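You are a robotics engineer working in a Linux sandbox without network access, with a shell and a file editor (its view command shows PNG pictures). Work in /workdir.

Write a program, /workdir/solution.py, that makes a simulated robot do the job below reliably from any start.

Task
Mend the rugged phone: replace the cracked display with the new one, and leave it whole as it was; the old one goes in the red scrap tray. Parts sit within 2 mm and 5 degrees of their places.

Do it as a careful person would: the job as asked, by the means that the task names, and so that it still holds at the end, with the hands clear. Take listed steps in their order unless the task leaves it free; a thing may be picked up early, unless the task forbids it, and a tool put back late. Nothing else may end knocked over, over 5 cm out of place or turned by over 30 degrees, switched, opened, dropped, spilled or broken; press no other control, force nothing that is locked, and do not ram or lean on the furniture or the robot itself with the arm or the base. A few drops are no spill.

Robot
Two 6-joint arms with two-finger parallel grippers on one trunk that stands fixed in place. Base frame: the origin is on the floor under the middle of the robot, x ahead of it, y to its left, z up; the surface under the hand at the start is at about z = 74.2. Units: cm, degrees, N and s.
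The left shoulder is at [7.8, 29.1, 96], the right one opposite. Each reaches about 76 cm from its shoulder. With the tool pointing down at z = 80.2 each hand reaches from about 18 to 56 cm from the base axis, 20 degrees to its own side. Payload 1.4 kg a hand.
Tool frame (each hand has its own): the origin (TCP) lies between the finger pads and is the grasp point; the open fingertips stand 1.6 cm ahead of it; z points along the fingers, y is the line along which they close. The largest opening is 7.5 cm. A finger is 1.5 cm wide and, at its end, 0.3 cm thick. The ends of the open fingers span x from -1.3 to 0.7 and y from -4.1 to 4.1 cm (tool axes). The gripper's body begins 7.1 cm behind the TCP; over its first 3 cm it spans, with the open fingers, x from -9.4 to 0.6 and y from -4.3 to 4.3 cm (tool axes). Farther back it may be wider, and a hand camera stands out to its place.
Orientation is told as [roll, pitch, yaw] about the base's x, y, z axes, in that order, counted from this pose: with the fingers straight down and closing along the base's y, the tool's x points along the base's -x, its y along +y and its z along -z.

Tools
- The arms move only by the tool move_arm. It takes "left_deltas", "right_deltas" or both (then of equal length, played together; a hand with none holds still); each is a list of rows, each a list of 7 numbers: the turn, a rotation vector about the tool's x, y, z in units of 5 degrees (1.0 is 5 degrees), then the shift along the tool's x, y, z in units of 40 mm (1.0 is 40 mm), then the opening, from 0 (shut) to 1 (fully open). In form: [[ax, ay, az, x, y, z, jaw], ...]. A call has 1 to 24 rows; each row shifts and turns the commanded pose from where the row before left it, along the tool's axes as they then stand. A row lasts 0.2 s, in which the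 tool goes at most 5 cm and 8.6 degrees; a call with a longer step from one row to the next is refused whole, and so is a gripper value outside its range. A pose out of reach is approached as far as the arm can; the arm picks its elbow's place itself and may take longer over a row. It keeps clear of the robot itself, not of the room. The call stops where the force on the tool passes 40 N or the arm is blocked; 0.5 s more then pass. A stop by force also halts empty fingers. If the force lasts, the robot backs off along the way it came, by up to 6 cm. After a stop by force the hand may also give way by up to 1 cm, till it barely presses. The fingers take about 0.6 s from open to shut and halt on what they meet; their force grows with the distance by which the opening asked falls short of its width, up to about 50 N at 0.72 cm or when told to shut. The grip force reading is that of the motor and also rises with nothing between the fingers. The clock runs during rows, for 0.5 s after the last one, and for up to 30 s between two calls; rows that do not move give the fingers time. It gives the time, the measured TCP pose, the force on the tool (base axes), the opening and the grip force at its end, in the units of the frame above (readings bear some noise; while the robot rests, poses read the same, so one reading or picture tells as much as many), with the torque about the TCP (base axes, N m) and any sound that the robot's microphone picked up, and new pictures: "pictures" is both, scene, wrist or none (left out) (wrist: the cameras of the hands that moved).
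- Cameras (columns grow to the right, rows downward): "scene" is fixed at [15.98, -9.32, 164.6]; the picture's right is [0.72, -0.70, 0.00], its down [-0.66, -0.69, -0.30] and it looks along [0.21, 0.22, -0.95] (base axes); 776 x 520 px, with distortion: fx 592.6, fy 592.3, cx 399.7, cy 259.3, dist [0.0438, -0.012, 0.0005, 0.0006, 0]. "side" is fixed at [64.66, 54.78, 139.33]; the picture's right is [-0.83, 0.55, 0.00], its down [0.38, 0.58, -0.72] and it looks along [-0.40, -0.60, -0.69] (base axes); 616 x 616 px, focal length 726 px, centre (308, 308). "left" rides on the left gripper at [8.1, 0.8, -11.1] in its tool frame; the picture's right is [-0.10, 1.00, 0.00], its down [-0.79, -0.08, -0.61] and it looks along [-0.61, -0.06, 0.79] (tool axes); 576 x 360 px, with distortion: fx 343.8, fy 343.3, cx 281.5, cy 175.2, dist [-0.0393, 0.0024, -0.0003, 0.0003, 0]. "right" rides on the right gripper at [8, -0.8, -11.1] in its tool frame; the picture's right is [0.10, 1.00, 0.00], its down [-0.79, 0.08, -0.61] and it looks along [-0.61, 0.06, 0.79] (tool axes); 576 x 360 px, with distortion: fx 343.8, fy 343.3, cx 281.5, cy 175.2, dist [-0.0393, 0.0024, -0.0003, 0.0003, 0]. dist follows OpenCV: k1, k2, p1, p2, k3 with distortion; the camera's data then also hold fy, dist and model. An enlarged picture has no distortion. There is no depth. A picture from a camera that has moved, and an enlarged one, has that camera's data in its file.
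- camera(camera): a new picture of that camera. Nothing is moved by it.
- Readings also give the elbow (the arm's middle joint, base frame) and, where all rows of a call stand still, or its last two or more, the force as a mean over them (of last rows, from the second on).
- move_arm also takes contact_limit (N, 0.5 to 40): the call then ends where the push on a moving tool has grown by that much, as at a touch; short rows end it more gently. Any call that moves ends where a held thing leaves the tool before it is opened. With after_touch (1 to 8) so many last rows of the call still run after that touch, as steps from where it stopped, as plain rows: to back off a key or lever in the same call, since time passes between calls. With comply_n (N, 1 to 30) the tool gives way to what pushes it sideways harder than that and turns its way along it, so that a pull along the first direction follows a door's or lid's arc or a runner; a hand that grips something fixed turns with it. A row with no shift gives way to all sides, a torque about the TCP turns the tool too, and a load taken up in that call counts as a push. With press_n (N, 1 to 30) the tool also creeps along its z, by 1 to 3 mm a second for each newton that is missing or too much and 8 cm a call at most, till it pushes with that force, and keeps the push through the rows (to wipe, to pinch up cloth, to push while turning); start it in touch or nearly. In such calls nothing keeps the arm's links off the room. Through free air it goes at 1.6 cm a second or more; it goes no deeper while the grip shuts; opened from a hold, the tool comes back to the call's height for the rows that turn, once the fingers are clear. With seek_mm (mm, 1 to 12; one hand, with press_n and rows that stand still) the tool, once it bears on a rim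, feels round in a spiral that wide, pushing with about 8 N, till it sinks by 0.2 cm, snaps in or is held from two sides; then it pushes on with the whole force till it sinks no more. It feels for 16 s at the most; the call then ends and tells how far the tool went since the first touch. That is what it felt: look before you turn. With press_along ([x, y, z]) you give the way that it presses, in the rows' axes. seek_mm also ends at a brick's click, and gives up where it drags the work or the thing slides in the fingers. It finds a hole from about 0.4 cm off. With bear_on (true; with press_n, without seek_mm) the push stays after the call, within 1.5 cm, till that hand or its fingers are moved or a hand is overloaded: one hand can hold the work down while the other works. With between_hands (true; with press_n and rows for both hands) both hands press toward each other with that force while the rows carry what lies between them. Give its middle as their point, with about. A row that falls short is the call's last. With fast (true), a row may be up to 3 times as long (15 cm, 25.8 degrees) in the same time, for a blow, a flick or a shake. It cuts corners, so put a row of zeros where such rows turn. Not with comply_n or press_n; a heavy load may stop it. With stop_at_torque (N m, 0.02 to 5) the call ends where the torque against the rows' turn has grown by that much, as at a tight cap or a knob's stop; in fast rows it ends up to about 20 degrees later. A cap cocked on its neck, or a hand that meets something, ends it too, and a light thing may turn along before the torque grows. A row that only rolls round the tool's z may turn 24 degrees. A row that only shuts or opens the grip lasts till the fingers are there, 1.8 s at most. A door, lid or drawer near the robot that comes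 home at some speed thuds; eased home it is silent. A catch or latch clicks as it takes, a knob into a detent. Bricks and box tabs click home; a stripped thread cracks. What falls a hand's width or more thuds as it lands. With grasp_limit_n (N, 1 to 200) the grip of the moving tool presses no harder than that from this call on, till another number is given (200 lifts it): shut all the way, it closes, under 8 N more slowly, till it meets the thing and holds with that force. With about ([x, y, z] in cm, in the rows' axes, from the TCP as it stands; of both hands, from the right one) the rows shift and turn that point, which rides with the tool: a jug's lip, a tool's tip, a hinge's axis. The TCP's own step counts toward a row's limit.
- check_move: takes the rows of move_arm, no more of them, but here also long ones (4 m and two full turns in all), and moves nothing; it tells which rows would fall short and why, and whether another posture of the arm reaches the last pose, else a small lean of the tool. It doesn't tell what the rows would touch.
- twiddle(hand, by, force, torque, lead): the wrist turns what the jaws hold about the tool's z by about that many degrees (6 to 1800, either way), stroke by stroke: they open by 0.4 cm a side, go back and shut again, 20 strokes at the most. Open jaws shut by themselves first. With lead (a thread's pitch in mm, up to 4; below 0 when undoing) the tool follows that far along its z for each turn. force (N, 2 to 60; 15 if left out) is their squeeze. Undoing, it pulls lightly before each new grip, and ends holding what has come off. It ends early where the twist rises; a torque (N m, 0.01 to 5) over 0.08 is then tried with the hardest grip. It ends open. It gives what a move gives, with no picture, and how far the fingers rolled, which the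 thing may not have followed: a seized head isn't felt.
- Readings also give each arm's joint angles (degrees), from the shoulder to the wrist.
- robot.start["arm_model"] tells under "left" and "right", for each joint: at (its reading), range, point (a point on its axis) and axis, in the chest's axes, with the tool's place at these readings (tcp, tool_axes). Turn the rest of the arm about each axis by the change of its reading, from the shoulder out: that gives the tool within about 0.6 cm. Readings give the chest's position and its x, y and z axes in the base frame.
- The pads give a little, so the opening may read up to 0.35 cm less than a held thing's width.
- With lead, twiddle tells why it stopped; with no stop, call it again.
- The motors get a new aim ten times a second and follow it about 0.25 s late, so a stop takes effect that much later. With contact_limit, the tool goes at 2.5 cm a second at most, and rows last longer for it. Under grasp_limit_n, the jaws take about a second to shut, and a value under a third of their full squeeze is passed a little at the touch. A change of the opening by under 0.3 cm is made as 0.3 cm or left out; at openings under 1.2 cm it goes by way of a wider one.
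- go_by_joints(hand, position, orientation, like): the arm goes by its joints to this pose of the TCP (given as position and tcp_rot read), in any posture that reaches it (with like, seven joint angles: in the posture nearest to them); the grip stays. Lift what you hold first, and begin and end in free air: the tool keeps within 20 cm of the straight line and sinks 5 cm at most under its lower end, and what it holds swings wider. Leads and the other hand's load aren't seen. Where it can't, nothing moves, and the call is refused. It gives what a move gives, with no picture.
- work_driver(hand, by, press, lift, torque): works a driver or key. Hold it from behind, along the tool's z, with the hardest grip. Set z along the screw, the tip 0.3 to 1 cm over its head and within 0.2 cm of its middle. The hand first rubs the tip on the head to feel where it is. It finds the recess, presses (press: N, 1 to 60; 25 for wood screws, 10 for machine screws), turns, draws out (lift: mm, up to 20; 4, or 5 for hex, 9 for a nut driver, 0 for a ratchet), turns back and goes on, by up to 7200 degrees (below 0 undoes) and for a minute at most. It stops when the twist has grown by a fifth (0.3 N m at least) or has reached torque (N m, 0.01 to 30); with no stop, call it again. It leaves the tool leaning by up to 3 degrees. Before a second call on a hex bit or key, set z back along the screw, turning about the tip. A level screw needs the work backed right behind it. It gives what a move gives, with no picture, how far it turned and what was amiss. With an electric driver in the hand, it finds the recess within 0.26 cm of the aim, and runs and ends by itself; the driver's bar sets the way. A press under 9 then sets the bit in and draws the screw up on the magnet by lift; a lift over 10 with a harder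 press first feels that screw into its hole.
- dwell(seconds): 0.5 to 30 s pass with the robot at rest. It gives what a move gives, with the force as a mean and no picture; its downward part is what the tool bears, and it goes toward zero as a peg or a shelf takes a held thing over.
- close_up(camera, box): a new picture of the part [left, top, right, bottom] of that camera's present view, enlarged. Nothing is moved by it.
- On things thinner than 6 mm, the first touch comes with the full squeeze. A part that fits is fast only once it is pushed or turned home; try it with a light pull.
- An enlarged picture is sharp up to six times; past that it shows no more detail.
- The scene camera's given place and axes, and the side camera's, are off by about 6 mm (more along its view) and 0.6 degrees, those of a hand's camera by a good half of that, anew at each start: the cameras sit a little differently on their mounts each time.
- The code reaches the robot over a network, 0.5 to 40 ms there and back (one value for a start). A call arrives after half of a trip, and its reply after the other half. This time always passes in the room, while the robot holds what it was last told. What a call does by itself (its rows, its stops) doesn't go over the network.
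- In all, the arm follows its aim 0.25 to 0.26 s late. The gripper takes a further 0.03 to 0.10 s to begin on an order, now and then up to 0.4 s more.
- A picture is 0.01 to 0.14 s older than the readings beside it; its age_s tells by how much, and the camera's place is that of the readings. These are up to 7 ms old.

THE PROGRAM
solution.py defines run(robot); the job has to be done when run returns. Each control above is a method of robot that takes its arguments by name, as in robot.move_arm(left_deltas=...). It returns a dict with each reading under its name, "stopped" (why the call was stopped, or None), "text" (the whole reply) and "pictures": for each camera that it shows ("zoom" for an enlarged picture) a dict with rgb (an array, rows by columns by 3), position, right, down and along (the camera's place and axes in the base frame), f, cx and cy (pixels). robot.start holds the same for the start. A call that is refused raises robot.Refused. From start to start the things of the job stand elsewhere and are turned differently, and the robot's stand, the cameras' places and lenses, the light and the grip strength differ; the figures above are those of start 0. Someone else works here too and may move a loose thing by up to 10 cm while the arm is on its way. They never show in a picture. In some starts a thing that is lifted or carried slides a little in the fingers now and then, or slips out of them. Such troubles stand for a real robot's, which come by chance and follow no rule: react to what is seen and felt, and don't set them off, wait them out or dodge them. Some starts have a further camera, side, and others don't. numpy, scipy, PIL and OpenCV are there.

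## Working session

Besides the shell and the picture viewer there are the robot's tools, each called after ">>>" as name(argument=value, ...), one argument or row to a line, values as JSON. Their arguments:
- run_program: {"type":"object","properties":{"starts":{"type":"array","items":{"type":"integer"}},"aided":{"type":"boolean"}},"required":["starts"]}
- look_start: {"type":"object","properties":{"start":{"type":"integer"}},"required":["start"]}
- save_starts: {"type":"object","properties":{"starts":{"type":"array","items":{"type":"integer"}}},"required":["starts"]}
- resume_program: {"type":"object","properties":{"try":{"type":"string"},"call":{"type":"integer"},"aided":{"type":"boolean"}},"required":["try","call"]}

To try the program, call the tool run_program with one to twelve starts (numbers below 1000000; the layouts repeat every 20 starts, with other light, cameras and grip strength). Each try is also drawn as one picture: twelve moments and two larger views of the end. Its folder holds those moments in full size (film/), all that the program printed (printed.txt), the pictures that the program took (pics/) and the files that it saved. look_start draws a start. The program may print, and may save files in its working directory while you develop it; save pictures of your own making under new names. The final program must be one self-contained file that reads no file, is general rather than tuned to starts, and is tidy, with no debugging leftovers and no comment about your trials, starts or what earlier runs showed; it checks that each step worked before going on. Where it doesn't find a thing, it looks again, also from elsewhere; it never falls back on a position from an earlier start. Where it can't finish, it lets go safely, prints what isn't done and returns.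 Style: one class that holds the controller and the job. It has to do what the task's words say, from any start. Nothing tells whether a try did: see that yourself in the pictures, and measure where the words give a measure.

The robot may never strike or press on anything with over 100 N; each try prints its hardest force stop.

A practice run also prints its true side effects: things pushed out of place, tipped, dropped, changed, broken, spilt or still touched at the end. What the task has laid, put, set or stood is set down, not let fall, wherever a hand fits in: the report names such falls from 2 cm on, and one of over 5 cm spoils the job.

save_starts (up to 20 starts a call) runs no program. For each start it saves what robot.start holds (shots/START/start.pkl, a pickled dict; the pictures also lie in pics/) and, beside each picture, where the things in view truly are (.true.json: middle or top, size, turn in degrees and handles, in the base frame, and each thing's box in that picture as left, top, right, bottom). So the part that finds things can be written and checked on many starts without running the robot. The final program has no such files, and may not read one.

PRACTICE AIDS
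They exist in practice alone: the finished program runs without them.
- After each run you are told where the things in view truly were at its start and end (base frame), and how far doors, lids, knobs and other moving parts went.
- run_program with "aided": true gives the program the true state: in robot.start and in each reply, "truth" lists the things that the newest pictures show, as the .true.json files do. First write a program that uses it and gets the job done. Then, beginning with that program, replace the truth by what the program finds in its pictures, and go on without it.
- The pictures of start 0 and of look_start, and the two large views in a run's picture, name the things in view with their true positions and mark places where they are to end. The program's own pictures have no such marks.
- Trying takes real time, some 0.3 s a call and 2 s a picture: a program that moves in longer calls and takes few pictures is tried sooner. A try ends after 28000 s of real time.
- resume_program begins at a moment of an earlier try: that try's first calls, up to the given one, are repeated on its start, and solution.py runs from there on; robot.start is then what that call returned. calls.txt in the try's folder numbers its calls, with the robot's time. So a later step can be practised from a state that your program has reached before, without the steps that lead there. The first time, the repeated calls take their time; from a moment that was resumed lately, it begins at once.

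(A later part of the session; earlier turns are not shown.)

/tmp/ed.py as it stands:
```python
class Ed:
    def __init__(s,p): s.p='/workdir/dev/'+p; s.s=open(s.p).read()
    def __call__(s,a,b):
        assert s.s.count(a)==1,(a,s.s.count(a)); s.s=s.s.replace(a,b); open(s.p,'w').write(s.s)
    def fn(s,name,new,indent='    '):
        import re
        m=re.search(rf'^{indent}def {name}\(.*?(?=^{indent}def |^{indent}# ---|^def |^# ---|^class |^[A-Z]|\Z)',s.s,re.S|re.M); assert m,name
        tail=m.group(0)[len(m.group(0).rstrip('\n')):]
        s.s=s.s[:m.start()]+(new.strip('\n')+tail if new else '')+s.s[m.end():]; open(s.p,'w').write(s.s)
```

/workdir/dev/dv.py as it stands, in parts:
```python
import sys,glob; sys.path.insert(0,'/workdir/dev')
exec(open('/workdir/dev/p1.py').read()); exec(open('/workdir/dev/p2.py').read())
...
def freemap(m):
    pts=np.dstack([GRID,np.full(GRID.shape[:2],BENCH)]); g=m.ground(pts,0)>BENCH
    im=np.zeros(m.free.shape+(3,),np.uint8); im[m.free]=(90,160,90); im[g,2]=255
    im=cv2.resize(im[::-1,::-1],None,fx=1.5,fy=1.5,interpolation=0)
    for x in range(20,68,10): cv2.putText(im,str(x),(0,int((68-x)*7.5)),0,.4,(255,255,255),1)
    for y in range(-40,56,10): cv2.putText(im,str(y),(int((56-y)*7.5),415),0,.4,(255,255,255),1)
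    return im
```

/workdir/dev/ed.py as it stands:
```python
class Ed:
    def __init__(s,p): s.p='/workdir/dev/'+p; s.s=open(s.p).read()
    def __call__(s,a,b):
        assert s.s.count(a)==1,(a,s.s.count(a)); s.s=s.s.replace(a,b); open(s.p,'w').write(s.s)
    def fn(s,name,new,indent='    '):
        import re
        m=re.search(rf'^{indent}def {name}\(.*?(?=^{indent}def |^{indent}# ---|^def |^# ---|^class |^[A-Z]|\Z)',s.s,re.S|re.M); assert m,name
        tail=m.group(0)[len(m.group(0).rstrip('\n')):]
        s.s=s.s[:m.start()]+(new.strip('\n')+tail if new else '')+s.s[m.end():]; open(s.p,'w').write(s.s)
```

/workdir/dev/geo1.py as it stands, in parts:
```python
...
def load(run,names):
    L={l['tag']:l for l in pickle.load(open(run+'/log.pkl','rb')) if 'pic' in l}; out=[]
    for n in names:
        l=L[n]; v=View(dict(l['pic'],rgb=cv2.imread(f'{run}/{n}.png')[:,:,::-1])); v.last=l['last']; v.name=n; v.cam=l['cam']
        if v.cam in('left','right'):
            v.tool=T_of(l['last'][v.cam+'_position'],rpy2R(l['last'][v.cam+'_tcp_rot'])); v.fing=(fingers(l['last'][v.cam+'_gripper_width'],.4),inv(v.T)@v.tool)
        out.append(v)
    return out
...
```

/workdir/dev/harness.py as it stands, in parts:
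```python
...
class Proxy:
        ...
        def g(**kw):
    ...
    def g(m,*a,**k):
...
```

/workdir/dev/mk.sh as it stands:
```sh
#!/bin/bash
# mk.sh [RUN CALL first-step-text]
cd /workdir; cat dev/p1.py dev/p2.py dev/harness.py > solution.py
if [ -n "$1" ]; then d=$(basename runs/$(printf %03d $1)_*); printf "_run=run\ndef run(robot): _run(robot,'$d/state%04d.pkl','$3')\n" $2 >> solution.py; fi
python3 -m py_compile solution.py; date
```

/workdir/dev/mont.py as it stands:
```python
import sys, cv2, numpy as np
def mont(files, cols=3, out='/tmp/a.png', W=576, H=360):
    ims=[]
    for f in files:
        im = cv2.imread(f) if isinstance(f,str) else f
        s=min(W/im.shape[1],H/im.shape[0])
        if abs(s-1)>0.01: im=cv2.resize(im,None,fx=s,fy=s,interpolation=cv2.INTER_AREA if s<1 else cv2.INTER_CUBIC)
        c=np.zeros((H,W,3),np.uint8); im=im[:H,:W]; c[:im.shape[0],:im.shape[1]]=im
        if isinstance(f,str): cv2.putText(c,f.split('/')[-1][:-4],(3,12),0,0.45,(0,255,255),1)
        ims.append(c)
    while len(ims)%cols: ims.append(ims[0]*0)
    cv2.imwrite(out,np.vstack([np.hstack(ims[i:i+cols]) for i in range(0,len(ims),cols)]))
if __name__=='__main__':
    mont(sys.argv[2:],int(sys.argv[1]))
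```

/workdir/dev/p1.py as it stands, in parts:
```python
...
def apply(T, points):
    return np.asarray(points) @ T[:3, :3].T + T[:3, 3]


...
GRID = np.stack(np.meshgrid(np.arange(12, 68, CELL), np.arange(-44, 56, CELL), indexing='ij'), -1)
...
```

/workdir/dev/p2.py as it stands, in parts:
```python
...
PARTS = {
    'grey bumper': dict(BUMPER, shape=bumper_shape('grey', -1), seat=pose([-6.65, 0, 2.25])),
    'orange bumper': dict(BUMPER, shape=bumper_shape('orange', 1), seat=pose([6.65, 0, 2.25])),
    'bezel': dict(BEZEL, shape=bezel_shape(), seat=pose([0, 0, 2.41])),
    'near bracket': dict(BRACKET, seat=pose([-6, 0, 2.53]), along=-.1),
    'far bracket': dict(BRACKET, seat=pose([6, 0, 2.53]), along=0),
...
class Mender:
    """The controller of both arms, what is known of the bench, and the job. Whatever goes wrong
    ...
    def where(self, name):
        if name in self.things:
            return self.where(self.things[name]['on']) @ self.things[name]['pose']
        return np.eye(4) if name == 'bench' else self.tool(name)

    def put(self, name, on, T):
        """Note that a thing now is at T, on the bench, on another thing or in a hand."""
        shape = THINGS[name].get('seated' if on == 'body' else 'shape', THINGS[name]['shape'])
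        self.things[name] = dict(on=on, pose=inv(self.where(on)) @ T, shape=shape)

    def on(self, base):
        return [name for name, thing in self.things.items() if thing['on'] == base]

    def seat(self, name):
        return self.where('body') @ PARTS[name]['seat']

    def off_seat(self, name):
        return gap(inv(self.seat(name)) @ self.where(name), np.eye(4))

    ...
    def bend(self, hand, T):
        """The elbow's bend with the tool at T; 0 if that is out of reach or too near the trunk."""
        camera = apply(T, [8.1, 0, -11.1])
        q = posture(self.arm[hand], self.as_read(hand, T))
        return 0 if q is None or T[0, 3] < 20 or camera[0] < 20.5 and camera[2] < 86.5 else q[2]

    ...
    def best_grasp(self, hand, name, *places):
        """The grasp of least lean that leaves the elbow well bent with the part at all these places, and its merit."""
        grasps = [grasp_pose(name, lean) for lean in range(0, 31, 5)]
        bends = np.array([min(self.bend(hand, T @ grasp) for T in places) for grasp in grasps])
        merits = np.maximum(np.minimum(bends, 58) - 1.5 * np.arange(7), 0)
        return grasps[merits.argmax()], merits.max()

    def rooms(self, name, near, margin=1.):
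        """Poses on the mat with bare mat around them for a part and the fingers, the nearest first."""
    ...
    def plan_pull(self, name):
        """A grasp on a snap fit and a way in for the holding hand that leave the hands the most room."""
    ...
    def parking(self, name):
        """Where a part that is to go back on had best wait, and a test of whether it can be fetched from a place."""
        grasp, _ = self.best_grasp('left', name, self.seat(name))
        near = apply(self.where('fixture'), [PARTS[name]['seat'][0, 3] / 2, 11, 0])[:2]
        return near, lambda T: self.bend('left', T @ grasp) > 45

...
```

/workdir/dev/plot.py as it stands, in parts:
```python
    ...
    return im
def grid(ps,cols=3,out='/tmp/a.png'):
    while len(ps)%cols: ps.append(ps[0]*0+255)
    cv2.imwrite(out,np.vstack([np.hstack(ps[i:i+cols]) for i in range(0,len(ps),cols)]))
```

```bash
cd /workdir; cat runs/040_start15/dev.txt | cut -c1-200; cat /tmp/t7.out
```

```text
[179] ===== scrap cracked display t=232
[185]    see r fixt:132/0.95 body:426/0.91 crac:57/0.61 slack[ 0.66 -0.04 -0.79  4.45  0.9   1.52] crack[0.03 0.04 0.   0.03 0.03 0.26]
[185]    see r crac:62/0.73
[187]    see r fixt:113/0.95 body:466/0.93 crac:52/0.73 slack[ 0.09  0.04 -0.09  0.04  0.02 -0.23] crack[ 0.01  0.01 -0.    0.07 -0.07  0.16]
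[187]    see r crac:54/0.70
[193]    see r fixt:104/0.93 body:405/0.94 crac:51/0.88 slack[-0.01  0.05 -0.02 -0.23 -0.15 -0.04] crack[ 0.    0.02 -0.    0.09 -0.09  0.06]
[193]    see r crac:52/0.85
[195]   grip w=4.9
[195]   grasp cracked display w=4.9 lean 0 held [-0.16  0.   -0.06  0.61  0.23  0.  ]
[200]    see r tray:67/0.97 tray[ 0.    0.67 -0.41 -0.04  0.59 -0.04]
[208]    see r crac:191/0.97 crack[0.02 0.07 0.02 0.68 0.68 0.08]
[208]   lay cracked display [ 38.22 -17.36  74.19   0.56] -> [ 38.11 -17.36  74.21   0.69]
[211] =====  new display t=273
[215]    see l new:176/0.99 new d[ 0.14 -0.06 -0.07  0.5  -0.61 -0.36]
[217]    see l new:132/0.99 new d[-0.02  0.   -0.01  0.17  0.03 -0.08]
[220]    see l new:118/0.99 new d[-0.03  0.02 -0.02  0.01  0.01  0.04]
[222]   grip w=4.9
[222]   grasp new display w=4.9 lean 0 held [-0.   -0.   -0.03 -0.01 -0.25 -0.  ]
[224]    see l new:73/0.99 new d[ 0.04 -0.03  0.04 -0.15  0.08 -0.48]
[224]   measure_hold new display [-2.99 -0.03  1.86]
[227]    see l fixt:121/0.96 body:185/0.88 slack[ 0.    0.13 -0.1  -0.57 -0.35 -0.19]
[232]    see l fixt:115/0.96 body:191/0.96 slack[-0.03  0.01 -0.02  0.2  -0.01  0.13]
[232]   align new display [0 0]
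[233]   lower new display [-0.08  0.1  -0.04  0.23  0.62  0.43]
[234]    see l fixt:119/0.96 body:207/0.93 slack[ 0.03  0.04  0.04  0.08 -0.01  0.  ]
[234]   sits new display True [-0.05  0.06 -0.01  0.31  0.63  0.44]
[238]    see l fixt:129/0.95 body:332/0.98 new:57/1.00 slack[-0.06 -0.02 -0.11 -0.02  0.08 -0.04] new d[-0.05 -0.03 -0.02 -0.01 -0.24 -0.35]
[238]    see l new:57/1.00
[238]   sits new display True [-0.03  0.01 -0.02  0.23  0.38  0.09]
[238] =====  far bracket t=298
[242]    see l far:110/0.99 far b[-0.18 -0.05 -0.24 -0.   -0.05  0.36]
[244]    see l far:110/1.00 far b[-0.02 -0.01 -0.05 -0.   -0.06 -0.3 ]
[253]    see l far:110/1.00 far b[ 0.03  0.11  0.02 -0.   -0.02  0.28]
[259]   grip w=4.28
[259]   grasp far bracket w=4.28 lean 5 held [-0.02  0.   -0.09  0.26  0.64  0.  ]
[261]    see l far:90/1.00 far b[ 0.06  0.    0.02 -0.26 -0.17  0.08]
[261]   measure_hold far bracket [0.08 0.   1.82]
[264]    see l fixt:85/0.99 body:188/0.96 new:30/1.00 slack[-0.02 -0.17  0.15  0.36 -0.04  0.09]
[266]    see l fixt:82/0.99 body:178/0.88 new:29/1.00 slack[ 0.08  0.01  0.04  0.14  0.07 -0.07]
[269]    see l fixt:103/0.99 body:155/0.99 new:30/1.00 slack[-0.03 -0.02 -0.11  0.05  0.03 -0.1 ]
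[269]   align far bracket [0 0]
[270]   lower far bracket [-0.11  0.05  0.    0.05  0.2  -0.12]
[271]    see l fixt:99/0.99 body:190/0.94 new:24/0.92 slack[ 0.07  0.02  0.09  0.   -0.08 -0.02]
[271]   sits far bracket True [-0.03  0.03  0.1   0.06  0.28 -0.1 ]
[275]    see l fixt:108/0.98 body:210/0.95 far:82/0.90 new:10/1.00 slack[-0.05 -0.05 -0.15  0.04 -0.38  0.01] far b[-0.09  0.02 -0.06  0.14 -0.06 -0.37]
[275]    see l far:83/0.89
[275]   sits far bracket True [-0.1   0.04  0.09  0.1   0.12 -0.49]
[275] =====  near bracket t=333
[280]    see l near:110/1.00 near [ 0.06  0.4  -0.18  0.    0.01 -0.53]
[282]    see l near:110/0.99 near [-0.04  0.01  0.01  0.    0.02 -0.01]
[294]    see l near:110/1.00 near [ 0.05 -0.06  0.03 -0.    0.   -0.02]
[300]   grip w=4.28
[300]   grasp near bracket w=4.28 lean 0 held [ 0.1   0.   -0.13 -0.15  0.2   0.  ]
[302]    see l near:91/1.00 near [ 0.03 -0.01  0.01 -0.04 -0.06  0.02]
[302]   measure_hold near bracket [-0.17 -0.01  1.81]
[305]    see l fixt:146/0.98 body:132/1.00 new:17/0.94 slack[ 0.05  0.25  0.08 -0.44 -0.13  0.27]
[312]    see l fixt:143/0.99 body:127/0.98 new:13/1.00 slack[-0.05  0.02 -0.02  0.05  0.01 -0.18]
[312]   align near bracket [0 0]
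[313]   lower near bracket [-0.11  0.07  0.12 -0.25 -0.01 -0.04]
[314]    see l fixt:137/0.99 body:95/0.92 new:18/1.00 slack[ 0.    0.02  0.08 -0.06  0.3  -0.04]
[314]   sits near bracket False [-0.09  0.05  0.21 -0.31 -0.31 -0.07]
[318]    see l fixt:141/0.99 body:101/0.99 slack[-0.06 -0.05 -0.12  0.07  0.02 -0.03]
[318]   align near bracket [0 0]
[319]   lower near bracket [-0.09  0.08 -0.17  0.48  0.52 -0.39]
[320]    see l fixt:137/0.99 body:94/0.96 new:18/1.00 slack[ 0.09  0.07  0.09 -0.14  0.42  0.02]
[320]   sits near bracket True [ 0.02  0.01 -0.09  0.34  0.11 -0.37]
[324]    see l fixt:136/0.98 body:199/0.97 near:53/1.00 new:23/1.00 slack[-0.08 -0.05 -0.1   0.24 -0.05 -0.01] near [-0.08  0.03  0.   -0.01 -0.02  0.07]
[324]    see l near:53/1.00
[324]   sits near bracket True [-0.02  0.01 -0.05  0.24 -0.01 -0.3 ]
[324] =====  bezel t=378
[329]    see l beze:337/1.00 bezel[ 0.11  0.14 -0.02 -0.33 -0.13 -0.09]
[331]    see l beze:296/1.00 bezel[ 0.03 -0.03  0.   -0.23 -0.13  0.19]
[340]    see l beze:251/1.00 bezel[ 0.03 -0.07  0.05 -0.   -0.12 -0.06]
[342]   grip w=5.94
[342]   grasp bezel w=5.94 lean 0 held [ 0.13 -0.   -0.01  0.12 -0.22  0.  ]
[344]    see l beze:179/0.59 bezel[-0.08  0.1  -0.07  1.37 -0.12 -0.08]
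[344]    see l beze:210/1.00 bezel[ 0.   -0.05 -0.59 -0.1   2.02 -0.69]
[344]   measure_hold bezel [-4.09 -0.05  2.31]
[348]    see l fixt:122/0.98 body:70/1.00 new:38/0.97 slack[-0.06  0.08  0.04  0.03 -0.38 -0.22]
[351]    see l fixt:124/0.98 body:131/0.84 slack[-0.04 -0.06  0.04  0.22  0.24 -0.04]
[354]    see l fixt:125/1.00 body:131/0.98 slack[ 0.1  -0.02  0.04 -0.71 -0.07  0.1 ]
[354]   align bezel [0 0]
[355]   lower bezel [ 0.07  0.02  0.45 -0.53 -0.14 -0.05]
[356]    see l fixt:115/0.99 body:66/0.95 new:34/0.97 slack[-0.03  0.04  0.03  0.26 -0.02  0.02]
[356]   sits bezel False [ 0.04 -0.02  0.48 -0.27 -0.12  0.03]
[363]    see l fixt:115/1.00 body:74/1.00 slack[ 0.02 -0.03 -0.07 -0.21  0.04  0.05]
[363]   align bezel [0 0]
[364]   lower bezel [ 0.05  0.03  0.39 -0.41 -0.05  0.05]
[365]    see l fixt:115/0.99 body:68/0.99 new:34/0.97 slack[ 0.01  0.05  0.08 -0.    0.08  0.01]
[365]   sits bezel False [ 0.06 -0.02  0.48 -0.41 -0.12  0.06]
[368]    see l fixt:115/0.99 body:78/1.00 new:35/0.97 slack[ 0.03 -0.09 -0.06  0.2   0.1   0.13]
[370]    see l fixt:116/1.00 body:78/1.00 slack[-0.02 -0.04 -0.06 -0.   -0.13  0.  ]
[370]   align bezel [0.07 0.  ]
[371]   lower bezel [ 0.06  0.03  0.38 -0.37 -0.25  0.13]
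[372]    see l fixt:114/1.00 body:70/1.00 new:34/0.97 slack[ 0.03  0.04  0.11 -0.02  0.02 -0.09]
[372]   sits bezel False [ 0.08 -0.02  0.49 -0.38 -0.26  0.05]
[379]    see l fixt:118/0.98 body:133/0.86 slack[-0.03 -0.01 -0.05  0.31  0.16 -0.03]
[387]    see l fixt:120/0.98 body:132/0.86 slack[-0.    0.01 -0.02 -0.03 -0.09  0.02]
[393]    see l fixt:120/0.98 body:132/0.86 slack[ 0.01  0.04  0.   -0.21 -0.07  0.08]
[398]    see l fixt:121/0.98 body:127/0.87 slack[-0.06 -0.02  0.02  0.16 -0.06 -0.18]
[398]   align bezel [-0.07  0.  ]
[399]   lower bezel [-0.16 -0.04  0.03  0.15  0.51 -0.13]
[400]    see l fixt:119/0.97 body:58/1.00 new:20/1.00 slack[ 0.12  0.05  0.05 -0.01  0.44 -0.02]
[400]   sits bezel True [-0.03 -0.1   0.11  0.14  0.08 -0.1 ]
[404]    see l fixt:190/0.98 body:58/1.00 beze:328/0.99 new:42/0.98 slack[-0.08 -0.02 -0.12  0.3  -0.31  0.02] bezel[-0.06  0.   -0.01  0.07  0.08  0.16]
[404]    see l beze:328/0.99
[404]   sits bezel True [-0.04 -0.12  0.15  0.2   0.06  0.05]
[408]    see l fixt:66/1.00 beze:262/0.98 new:45/0.98 slack[ 0.03 -0.02  0.06  0.15  0.06 -0.01]
[418] HEARD snap
[419]   press bezel True [-0.04 -0.12  0.15  0.2   0.06  0.05]
[421]    see l fixt:65/0.98 beze:274/0.97 far:7/1.00 new:23/0.91 slack[ 0.01 -0.22 -0.16 -1.69  0.02 -0.07]
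[421]    see l beze:275/0.97
[421]   sits bezel True [-0. -0.  0. -0.  0.  0.]
[421] =====  orange bumper t=463
[425]    see l oran:76/1.00 orang[ 0.05 -0.05 -0.03 -0.07  0.07  0.49]
[427]    see l oran:77/0.99 orang[-0.05  0.   -0.07 -0.08  0.08 -0.22]
[434]    see l oran:71/1.00 orang[ 0.08  0.07  0.04 -0.02  0.02  0.28]
[436]   grip w=6.34
[436]   grasp orange bumper w=6.34 lean 5 held [ 0.24 -0.    0.08  0.15 -0.14  0.  ]
[438]    see l oran:52/1.00 orang[-0.01  0.   -0.02 -0.21  0.11  0.  ]
[438]   measure_hold orange bumper [-0.09  0.    2.05]
[441]    see l fixt:110/1.00 beze:160/0.97 far:9/1.00 new:1/0.00 slack[ 0.02 -0.06  0.13  0.96 -0.19  0.19]
[442]   grip w=6.23
[449]    see l fixt:63/1.00 beze:173/0.98 far:6/1.00 new:1/0.00 slack[-0.01 -0.01  0.04  0.14 -0.   -0.09]
[449]   align orange bumper [0.15 0.  ]
[450]   lower orange bumper [ 0.05  0.09  0.79  0.24  0.41 -0.02]
[457] HEARD snap
[458]   press orange bumper True [ 0.03  0.05  0.01 -0.02 -0.35  0.15]
[462]    see l fixt:65/1.00 oran:74/0.99 beze:136/0.96 far:8/0.75 new:1/0.00 slack[-0.05 -0.02 -0.14 -0.19  0.01  0.34]
[462]    see l oran:74/0.99
[462]   sits orange bumper True [ 0.  0.  0.  0.  0. -0.]
[462] =====  grey bumper t=504
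[466]    see l grey:75/0.96 grey [ 0.02  0.32 -0.02 -0.    0.    0.08]
[468]    see l grey:75/1.00 grey [-0.06  0.07 -0.07 -0.02 -0.    0.14]
[473]    see l grey:69/0.99 grey [ 0.03 -0.01  0.01 -0.01  0.   -0.05]
[475]   grip w=6.34
[475]   grasp grey bumper w=6.34 lean 0 held [ 0.16  0.    0.02 -0.27 -0.5   0.  ]
[477]    see l grey:55/0.84 grey [-0.   -0.   -0.01 -0.16 -0.01  0.08]
[477]   measure_hold grey bumper [-0.11 -0.    2.04]
[480]    see l fixt:127/0.99 body:58/1.00 beze:64/0.98 slack[ 0.1   0.3   0.12 -0.02 -0.26 -0.1 ]
[481]   grip w=6.52
[486]    see l fixt:120/0.97 body:57/0.89 beze:77/1.00 slack[-0.03  0.04 -0.03  0.03 -0.25 -0.02]
[486]   align grey bumper [-0.15  0.  ]
[487]   lower grey bumper [-0.33  0.12  0.52  0.23  0.7   0.07]
[494] HEARD snap
[495]   press grey bumper True [0.16 0.01 0.04 0.26 0.24 0.05]
[499]    see l fixt:157/0.99 grey:65/0.89 beze:94/0.97 new:4/1.00 slack[-0.14 -0.01 -0.09 -0.52  0.88 -0.14]
[499]    see l grey:65/0.89
[499]   sits grey bumper True [ 0.  0.  0.  0.  0. -0.]
[499] ===== withdraw t=542
2 [43.  -0.5] there is no room on the mat
10 [43.   4.5] [ 0.2 25.3] [-6. 11.] [-11.  11.] G-6 [ 0. 25.] [-11.  19.] [ 3. -9.]
11 [43.   9.5] [-3.4 25.7] [-3. 11.] [-8. 11.] G-6 [-3. 26.] [ 1. 10.] [-12.  11.]
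14 [43.   9.5] [  0.2 -10.3] [-6. 11.] [-7. 20.] G-6 [  0. -10.] [ 1. 10.] [ 6. 10.]
17 [43.   9.5] [  0.2 -10.3] [-7. 11.] [ 4. 11.] G-6 [  0. -10.] [-3. 10.] [-8. 19.]
7 [48.   4.5] [-7.8 25.9] [-13.  11.] [ 6. 10.] G-6 [-8. 26.] [-13.   3.] [ 7. 19.]
12 [48.  14.5] [ 1.8 17.7] [-10.  21.] [-13.   2.] G6 [ 2. 18.] [-2. 10.] [ 3. 10.]
13 [43.  19.5] [ 0.2 23.5] [-0. 11.] [ 4. 11.] G6 [ 0. 24.] [-12.   4.] [-11.  22.]
```

View /workdir/runs/040_start15/film.png

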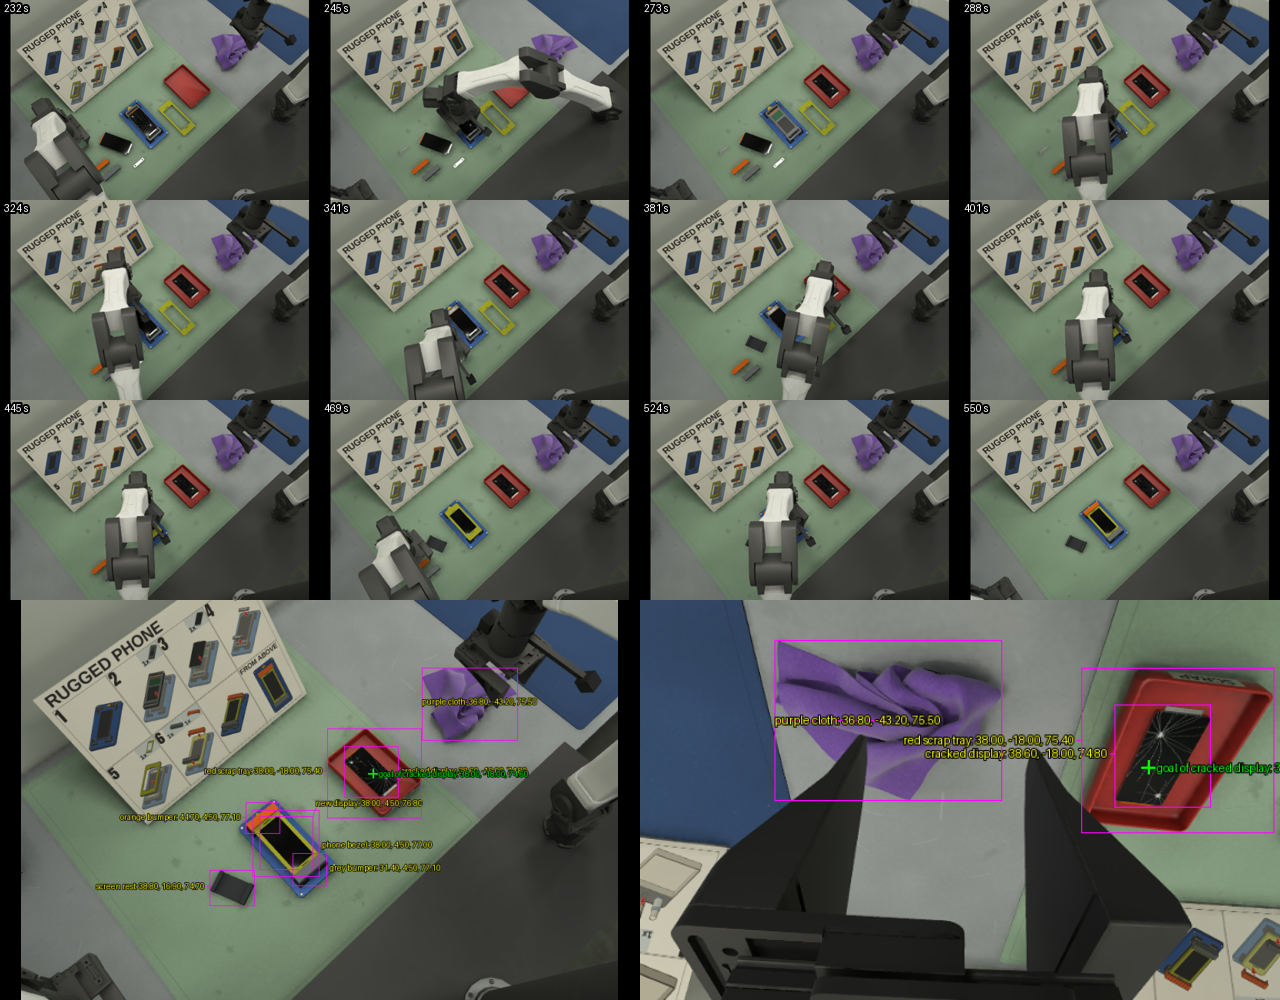

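```bash
cd /workdir; cat > /tmp/t9.py <<'EOF'
import sys,json,time; sys.path.insert(0,'/workdir/dev')
from dv import *
for s in map(int,sys.argv[1:]):
    class R:
        start=pickle.load(open(f'/workdir/shots/{s}/start.pkl','rb'))
        def check_move(s,**k): return dict(text='ok')
    m=Mender(R()); m.things,_=pickle.load(open(f'/tmp/lay{s}.pkl','rb')); P=m.where('fixture')[:2,3]
    m.free=((GRID>P+[-21.5,-29.5])&(GRID<P+[12,31.5])).all(-1); m.vantages=lambda *a:[]
    for n in list(PARTS)[:-1]: m.put(n,'body',m.seat(n))
    t0=time.time(); g,w=m.plan_pull('bezel'); print(g[:3,3],np.degrees(np.arcsin(g[0,2])),time.time()-t0, m.where('new display')[:2,3]-P)
    near,suits=m.parking('bezel'); g2,_=m.best_grasp('left','bezel',m.seat('bezel'))
    R_=m.rooms('bezel',near); print(len(R_))
    for T in R_[::max(1,len(R_)//25)]: print(T[:2,3]-P,round(m.bend('left',T@g)),round(m.bend('left',T@g2)))
    cv2.imwrite('/tmp/a.png',freemap(m))
EOF
python3 /tmp/t9.py 2
```

```text
[-6.5   0.    1.82] 29.999999999999996 4.265307426452637 [-1.2 19.6]
50
[  0.2 -10.5] 74 0
[  0.8 -10.5] 73 0
[  1.4 -10.5] 71 0
[ -2.2 -10.5] 79 0
[ -3.4 -10.5] 81 0
[ -4.6 -10.5] 0 35
[ -0.4 -11.1] 73 0
[ -5.2 -10.5] 0 39
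[  1.4 -11.1] 69 0
[ -2.2 -11.1] 77 0
[ -2.8 -11.1] 78 0
[ -6.4 -10.5] 0 46
[ -4.6 -11.1] 0 0
[ -5.2 -11.1] 0 0
[ -5.8 -11.1] 0 38
[ -8.2 -10.5] 0 54
[ -8.8 -10.5] 0 56
[ -9.4 -10.5] 0 58
[-10.  -10.5] 0 60
[-10.6 -10.5] 0 62
[-11.2 -10.5] 0 63
[-10.6 -11.1] 0 59
[-11.2 -11.1] 0 61
[-11.8 -11.1] 0 62
[-12.4 -11.1] 0 64
```

```bash
cd /workdir/dev; cat > /tmp/e1.py <<'EOF'
from ed import Ed
e=Ed('p2.py')
e.fn('parking','''
    def parking(self, name):
        """Where a part that is to go back on had best wait, and a test of whether it can be fetched from a place."""
        least = min(48, self.best_grasp('left', name, self.seat(name))[1] - 2)
        near = apply(self.where('fixture'), [PARTS[name]['seat'][0, 3] / 2, 11, 0])[:2]
        return near, lambda T: self.best_grasp('left', name, T, self.seat(name))[1] > least
''')
e("""        for shift in ((0, 0), (0, 0), (.07, 0), (-.07, 0), (0, .06), (0, -.06), (.14, 0), (-.14, 0)):
            if (self.hook_on if name.endswith('bumper') else self.set_in)(name, np.array(shift)):
""","""        brackets = [self.off_seat(other)[0] for other in self.on('body') if name == 'bezel' and 'bracket' in other]
        for shift in ((0, 0), (0, 0), (-.07, 0), (.07, 0), (0, .06), (0, -.06), (-.14, 0), (.14, 0)):
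            if (self.hook_on if 'bumper' in name else self.set_in)(name, np.add(shift, (sum(brackets) / 2, 0))):
""")
EOF
PYTHONPATH=. python3 /tmp/e1.py; cd ..; dev/mk.sh; timeout 500 python3 /tmp/t7.py 2 1 19 7 0 8
```

```text
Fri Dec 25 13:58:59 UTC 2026
2 [43.  -0.5] [  0.2 -10.5] [-0. 11.] [ 4. 11.] G-6 [  0. -10.] [-5. 10.] [-9. 11.]
1 [43.  -0.5] [ 0.2 24.9] [ 1. 11.] [ 5. 11.] G-6 [ 0. 25.] [-12.   4.] [-11.  23.]
19 [43.  -0.5] [ 0.2 22.5] [-8. 11.] [ -1. -10.] 10s G-6 [ 0. 23.] [-12.  11.] [-11.  20.]
7 [48.   4.5] [-7.8 25.9] [-13.  11.] [ 6. 10.] G-6 [-8. 26.] [-13.   3.] [ 7. 19.]
0 [38.   9.5] [-0.2 24.5] [ -3. -10.] 9s [-9. 11.] G6 [-0. 25.] [-13.  11.] [-11.  19.]
8 [38.  14.5] [-9.8 10.5] [ 3. 11.] [ 7. 11.] G6 [-10.  11.] [-8. 18.] [-6. 26.]
```

>>> run_program(
  starts=[22,27,31,32],
)

```text
start 22: the program ran to its end; ended at 838 s after 498 calls; force stops 0; side effects: none; picture: runs/041_start22/film.png
truly, at the start (base frame, cm): rugged phone body middle [43.0, -0.5, 76.3], turned -90.0 degrees; new display middle [41.8, 19.1, 75.5], turned -70.0 degrees; phone bezel middle [43.0, -0.5, 77.0], turned -90.0 degrees; orange bumper middle [49.6, -0.5, 77.1], turned -90.0 degrees; grey bumper middle [36.4, -0.5, 77.1], turned -90.0 degrees; cracked display middle [43.0, -0.5, 76.8], turned -90.0 degrees; scrap top [43.0, -23.0, 74.6], turned -90.0 degrees; red scrap tray middle [43.0, -23.0, 75.4], turned -90.0 degrees; screen rest middle [41.8, 19.1, 74.7], turned -73.0 degrees; purple cloth middle [41.8, -48.2, 75.5], its own corners [[45.0, -41.5, 74.2], [38.7, -46.9, 74.1], [36.2, -58.6, 74.1], [52.6, -47.1, 74.1]], 25% lying open
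truly, at the end (base frame, cm): rugged phone body middle [43.0, -0.5, 76.3], turned -90.0 degrees; new display middle [41.8, 19.1, 75.5], turned -70.0 degrees; display bracket middle [49.0, -0.5, 76.9], turned -90.0 degrees; display bracket middle [37.0, -0.5, 76.9], turned -90.0 degrees; phone bezel middle [43.2, -11.5, 74.5], turned -90.0 degrees; orange bumper middle [47.0, 10.3, 74.9], turned -90.0 degrees; grey bumper middle [42.4, 10.0, 74.9], turned -88.0 degrees; cracked display middle [43.0, -0.4, 76.8], turned -90.0 degrees; scrap top [43.0, -23.0, 74.6], turned -90.0 degrees; purple cloth middle [41.8, -48.2, 75.5], its own corners [[45.0, -41.5, 74.2], [38.7, -46.9, 74.1], [36.2, -58.6, 74.1], [52.6, -47.1, 74.1]], 25% lying open; red scrap tray middle [43.0, -23.0, 75.4], turned -90.0 degrees; screen rest middle [41.8, 19.1, 74.7], turned -73.0 degrees
0 ok ; 6 ok ; 10 right ok ; 16 left ok ; 24 ok ; Trouble: the phone does not look as expected to the right hand.
45 grey bumper ok 1; 119 orange bumper ok ; Trouble: there is no room for the bezel.
Trouble: there is no room for the bezel.
Trouble: there is no room for the bezel.
Trouble: there is no room for the bezel.
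Trouble: there is no room for the bezel.
Trouble: there is no room for the bezel.
165 bezel FAILED 5; Trouble: there is no room for the bezel.
425 ok 1; Not done: take off the bezel, take off the near bracket, take off the far bracket, lay the cracked display in the tray, fit the new display, fit the far bracket, fit the near bracket, fit the bezel, fit the orange bumper, fit the grey bumper.
calls 498 t 837.9

start 27: the program ran to its end; ended at 1023 s after 991 calls; force stops 0; side effects: none; picture: runs/041_start27/film.png
truly, at the start (base frame, cm): rugged phone body middle [48.0, 4.5, 76.3], turned -90.0 degrees; new display middle [45.5, 20.0, 75.5], turned -59.0 degrees; phone bezel middle [48.0, 4.5, 77.0], turned -90.0 degrees; orange bumper middle [54.6, 4.5, 77.1], turned -90.0 degrees; grey bumper middle [41.4, 4.5, 77.1], turned -90.0 degrees; cracked display middle [48.0, 4.5, 76.8], turned -90.0 degrees; scrap top [48.0, -18.0, 74.6], turned -90.0 degrees; red scrap tray middle [48.0, -18.0, 75.4], turned -90.0 degrees
truly, at the end (base frame, cm): rugged phone body middle [48.0, 4.5, 76.3], turned -90.0 degrees; new display middle [48.0, 4.5, 76.8], turned -90.0 degrees; display bracket middle [54.0, 4.6, 76.9], turned -90.0 degrees; phone bezel middle [48.0, 4.5, 77.0], turned -90.0 degrees; orange bumper middle [54.7, 4.5, 77.1], turned -89.0 degrees; grey bumper middle [41.4, 4.5, 77.1], turned -90.0 degrees; cracked display middle [48.1, -18.1, 74.8], turned -90.0 degrees; scrap top [48.0, -18.0, 74.6], turned -90.0 degrees; purple cloth middle [46.8, -43.2, 75.5], its own corners [[50.0, -36.5, 74.2], [43.7, -41.9, 74.1], [41.2, -53.6, 74.1], [57.6, -42.1, 74.1]], 25% lying open; red scrap tray middle [48.0, -18.0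, 75.4], turned -90.0 degrees; screen rest middle [45.5, 20.0, 74.7], turned -62.0 degrees
0 ok ; 6 ok ; 10 right ok ; 16 left ok ; 23 ok ; 24 grey bumper ok ; 64 orange bumper ok ; Trouble: there is no room for the bezel.
113 bezel ok 1; 180 near bracket ok ; 206 far bracket ok ; Trouble: the cracked display was not where it had been.
247 cracked display ok 1; 286 new display ok ; Trouble: the far bracket does not go into its seat.
315 far bracket ok 1; Trouble: the near bracket does not sit in its seat.
Trouble: the near bracket does not go into its seat.
Trouble: the near bracket does not sit in its seat.
629 near bracket ok 3; 834 bezel ok ; 894 orange bumper ok ; Trouble: the grey bumper was not where it had been.
940 grey bumper ok 1; 986 ok ; The phone is mended.
calls 991 t 1023.2

start 31: the program ran to its end; ended at 563 s after 386 calls; force stops 0; side effects: none; picture: runs/041_start31/film.png
truly, at the start (base frame, cm): rugged phone body middle [43.0, 9.5, 76.3], turned -90.0 degrees; new display middle [51.0, 28.5, 75.5], turned -51.0 degrees; phone bezel middle [43.0, 9.5, 77.0], turned -90.0 degrees; orange bumper middle [49.6, 9.5, 77.1], turned -90.0 degrees; grey bumper middle [36.3, 9.5, 77.1], turned -90.0 degrees; cracked display middle [43.0, 9.5, 76.8], turned -90.0 degrees; scrap top [43.0, -13.0, 74.6], turned -90.0 degrees; red scrap tray middle [43.0, -13.0, 75.4], turned -90.0 degrees; screen rest middle [51.0, 28.5, 74.7], turned -54.0 degrees; leaflet middle [66.0, -3.3, 87.5], turned -97.0 degrees; purple cloth middle [41.8, -38.2, 75.5], its own corners [[45.0, -31.5, 74.2], [38.8, -36.9, 74.1], [36.2, -48.6, 74.1], [52.6, -37.1, 74.1]], 25% lying open
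truly, at the end (base frame, cm): rugged phone body middle [43.0, 9.5, 76.3], turned -90.0 degrees; new display middle [51.0, 28.5, 75.5], turned -51.0 degrees; display bracket middle [49.1, 9.5, 76.9], turned -90.0 degrees; phone bezel middle [43.0, 9.5, 77.1], turned -89.0 degrees; orange bumper middle [34.6, 20.7, 74.9], turned -90.0 degrees; grey bumper middle [39.5, 20.9, 74.9], turned -90.0 degrees; cracked display middle [43.1, 9.6, 76.8], turned -90.0 degrees; scrap top [43.0, -13.0, 74.6], turned -90.0 degrees; purple cloth middle [41.8, -38.2, 75.5], its own corners [[45.0, -31.5, 74.2], [38.8, -36.9, 74.1], [36.2, -48.6, 74.1], [52.6, -37.1, 74.1]], 25% lying open; screen rest middle [51.0, 28.5, 74.7], turned -54.0 degrees; red scrap tray middle [43.0, -13.0, 75.4], turned -90.0 degrees
0 ok ; 6 ok ; 10 right ok ; 16 left ok ; 24 ok ; 25 grey bumper ok ; 65 orange bumper ok ; Trouble: there is no room for the bezel.
Trouble: there is no room for the bezel.
Trouble: there is no room for the bezel.
Trouble: there is no room for the bezel.
Trouble: there is no room for the bezel.
Trouble: there is no room for the bezel.
110 bezel FAILED 5; Trouble: there is no room for the bezel.
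Trouble: there is no room for the bezel.
310 ok 2; Not done: take off the bezel, take off the near bracket, take off the far bracket, lay the cracked display in the tray, fit the new display, fit the far bracket, fit the near bracket, fit the bezel, fit the orange bumper, fit the grey bumper.
calls 386 t 562.6

start 32: the program ran to its end; ended at 286 s after 216 calls; force stops 0; side effects: none; picture: runs/041_start32/film.png
truly, at the start (base frame, cm): rugged phone body middle [48.0, 14.5, 76.3], turned -90.0 degrees; new display middle [35.9, 26.8, 75.5], turned -120.0 degrees; phone bezel middle [48.0, 14.5, 77.0], turned -90.0 degrees; orange bumper middle [54.6, 14.5, 77.1], turned -90.0 degrees; grey bumper middle [41.3, 14.5, 77.1], turned -90.0 degrees; cracked display middle [48.0, 14.5, 76.8], turned -90.0 degrees; scrap top [48.0, -8.0, 74.6], turned -90.0 degrees; screen rest middle [35.9, 26.8, 74.7], turned -123.0 degrees; red scrap tray middle [48.0, -8.0, 75.4], turned -90.0 degrees; purple cloth middle [46.8, -33.2, 75.5], its own corners [[50.0, -26.5, 74.2], [43.8, -31.9, 74.1], [41.2, -43.6, 74.1], [57.6, -32.1, 74.1]], 25% lying open
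truly, at the end (base frame, cm): rugged phone body middle [47.2, 21.2, 75.4], turned -90.0 degrees; new display middle [35.0, 26.2, 75.5], turned -140.0 degrees; display bracket middle [53.2, 21.3, 76.0], turned -91.0 degrees; display bracket middle [41.2, 21.4, 76.0], turned -91.0 degrees; phone bezel middle [43.6, 4.4, 74.5], turned -91.0 degrees; orange bumper middle [35.3, 16.7, 74.9], turned -90.0 degrees; grey bumper middle [37.5, 35.7, 74.9], turned -90.0 degrees; cracked display middle [47.2, 21.3, 75.9], turned -91.0 degrees; scrap top [48.0, -8.0, 74.6], turned -90.0 degrees; purple cloth middle [46.8, -33.2, 75.5], its own corners [[50.0, -26.5, 74.2], [43.8, -31.9, 74.1], [41.2, -43.6, 74.1], [57.6, -32.1, 74.1]], 25% lying open; screen rest middle [35.9, 26.8, 74.7], turned -123.0 degrees; red scrap tray middle [48.0, -8.0, 75.4], turned -90.0 degrees
0 ok ; 6 ok ; 10 right ok ; 16 left ok ; 25 ok ; 26 grey bumper ok ; 65 orange bumper ok ; Trouble: the phone does not look as expected to the left hand.
110 bezel ok 1; Trouble: the phone does not look as expected to the left hand.
Trouble: the phone does not look as expected to the left hand.
Trouble: the phone does not look as expected to the left hand.
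Trouble: the phone does not look as expected to the left hand.
Trouble: the phone does not look as expected to the left hand.
Trouble: the phone does not look as expected to the left hand.
178 near bracket FAILED 5; 211 ok ; Not done: take off the near bracket, take off the far bracket, lay the cracked display in the tray, fit the new display, fit the far bracket, fit the near bracket, fit the bezel, fit the orange bumper, fit the grey bumper.
calls 216 t 285.8
```

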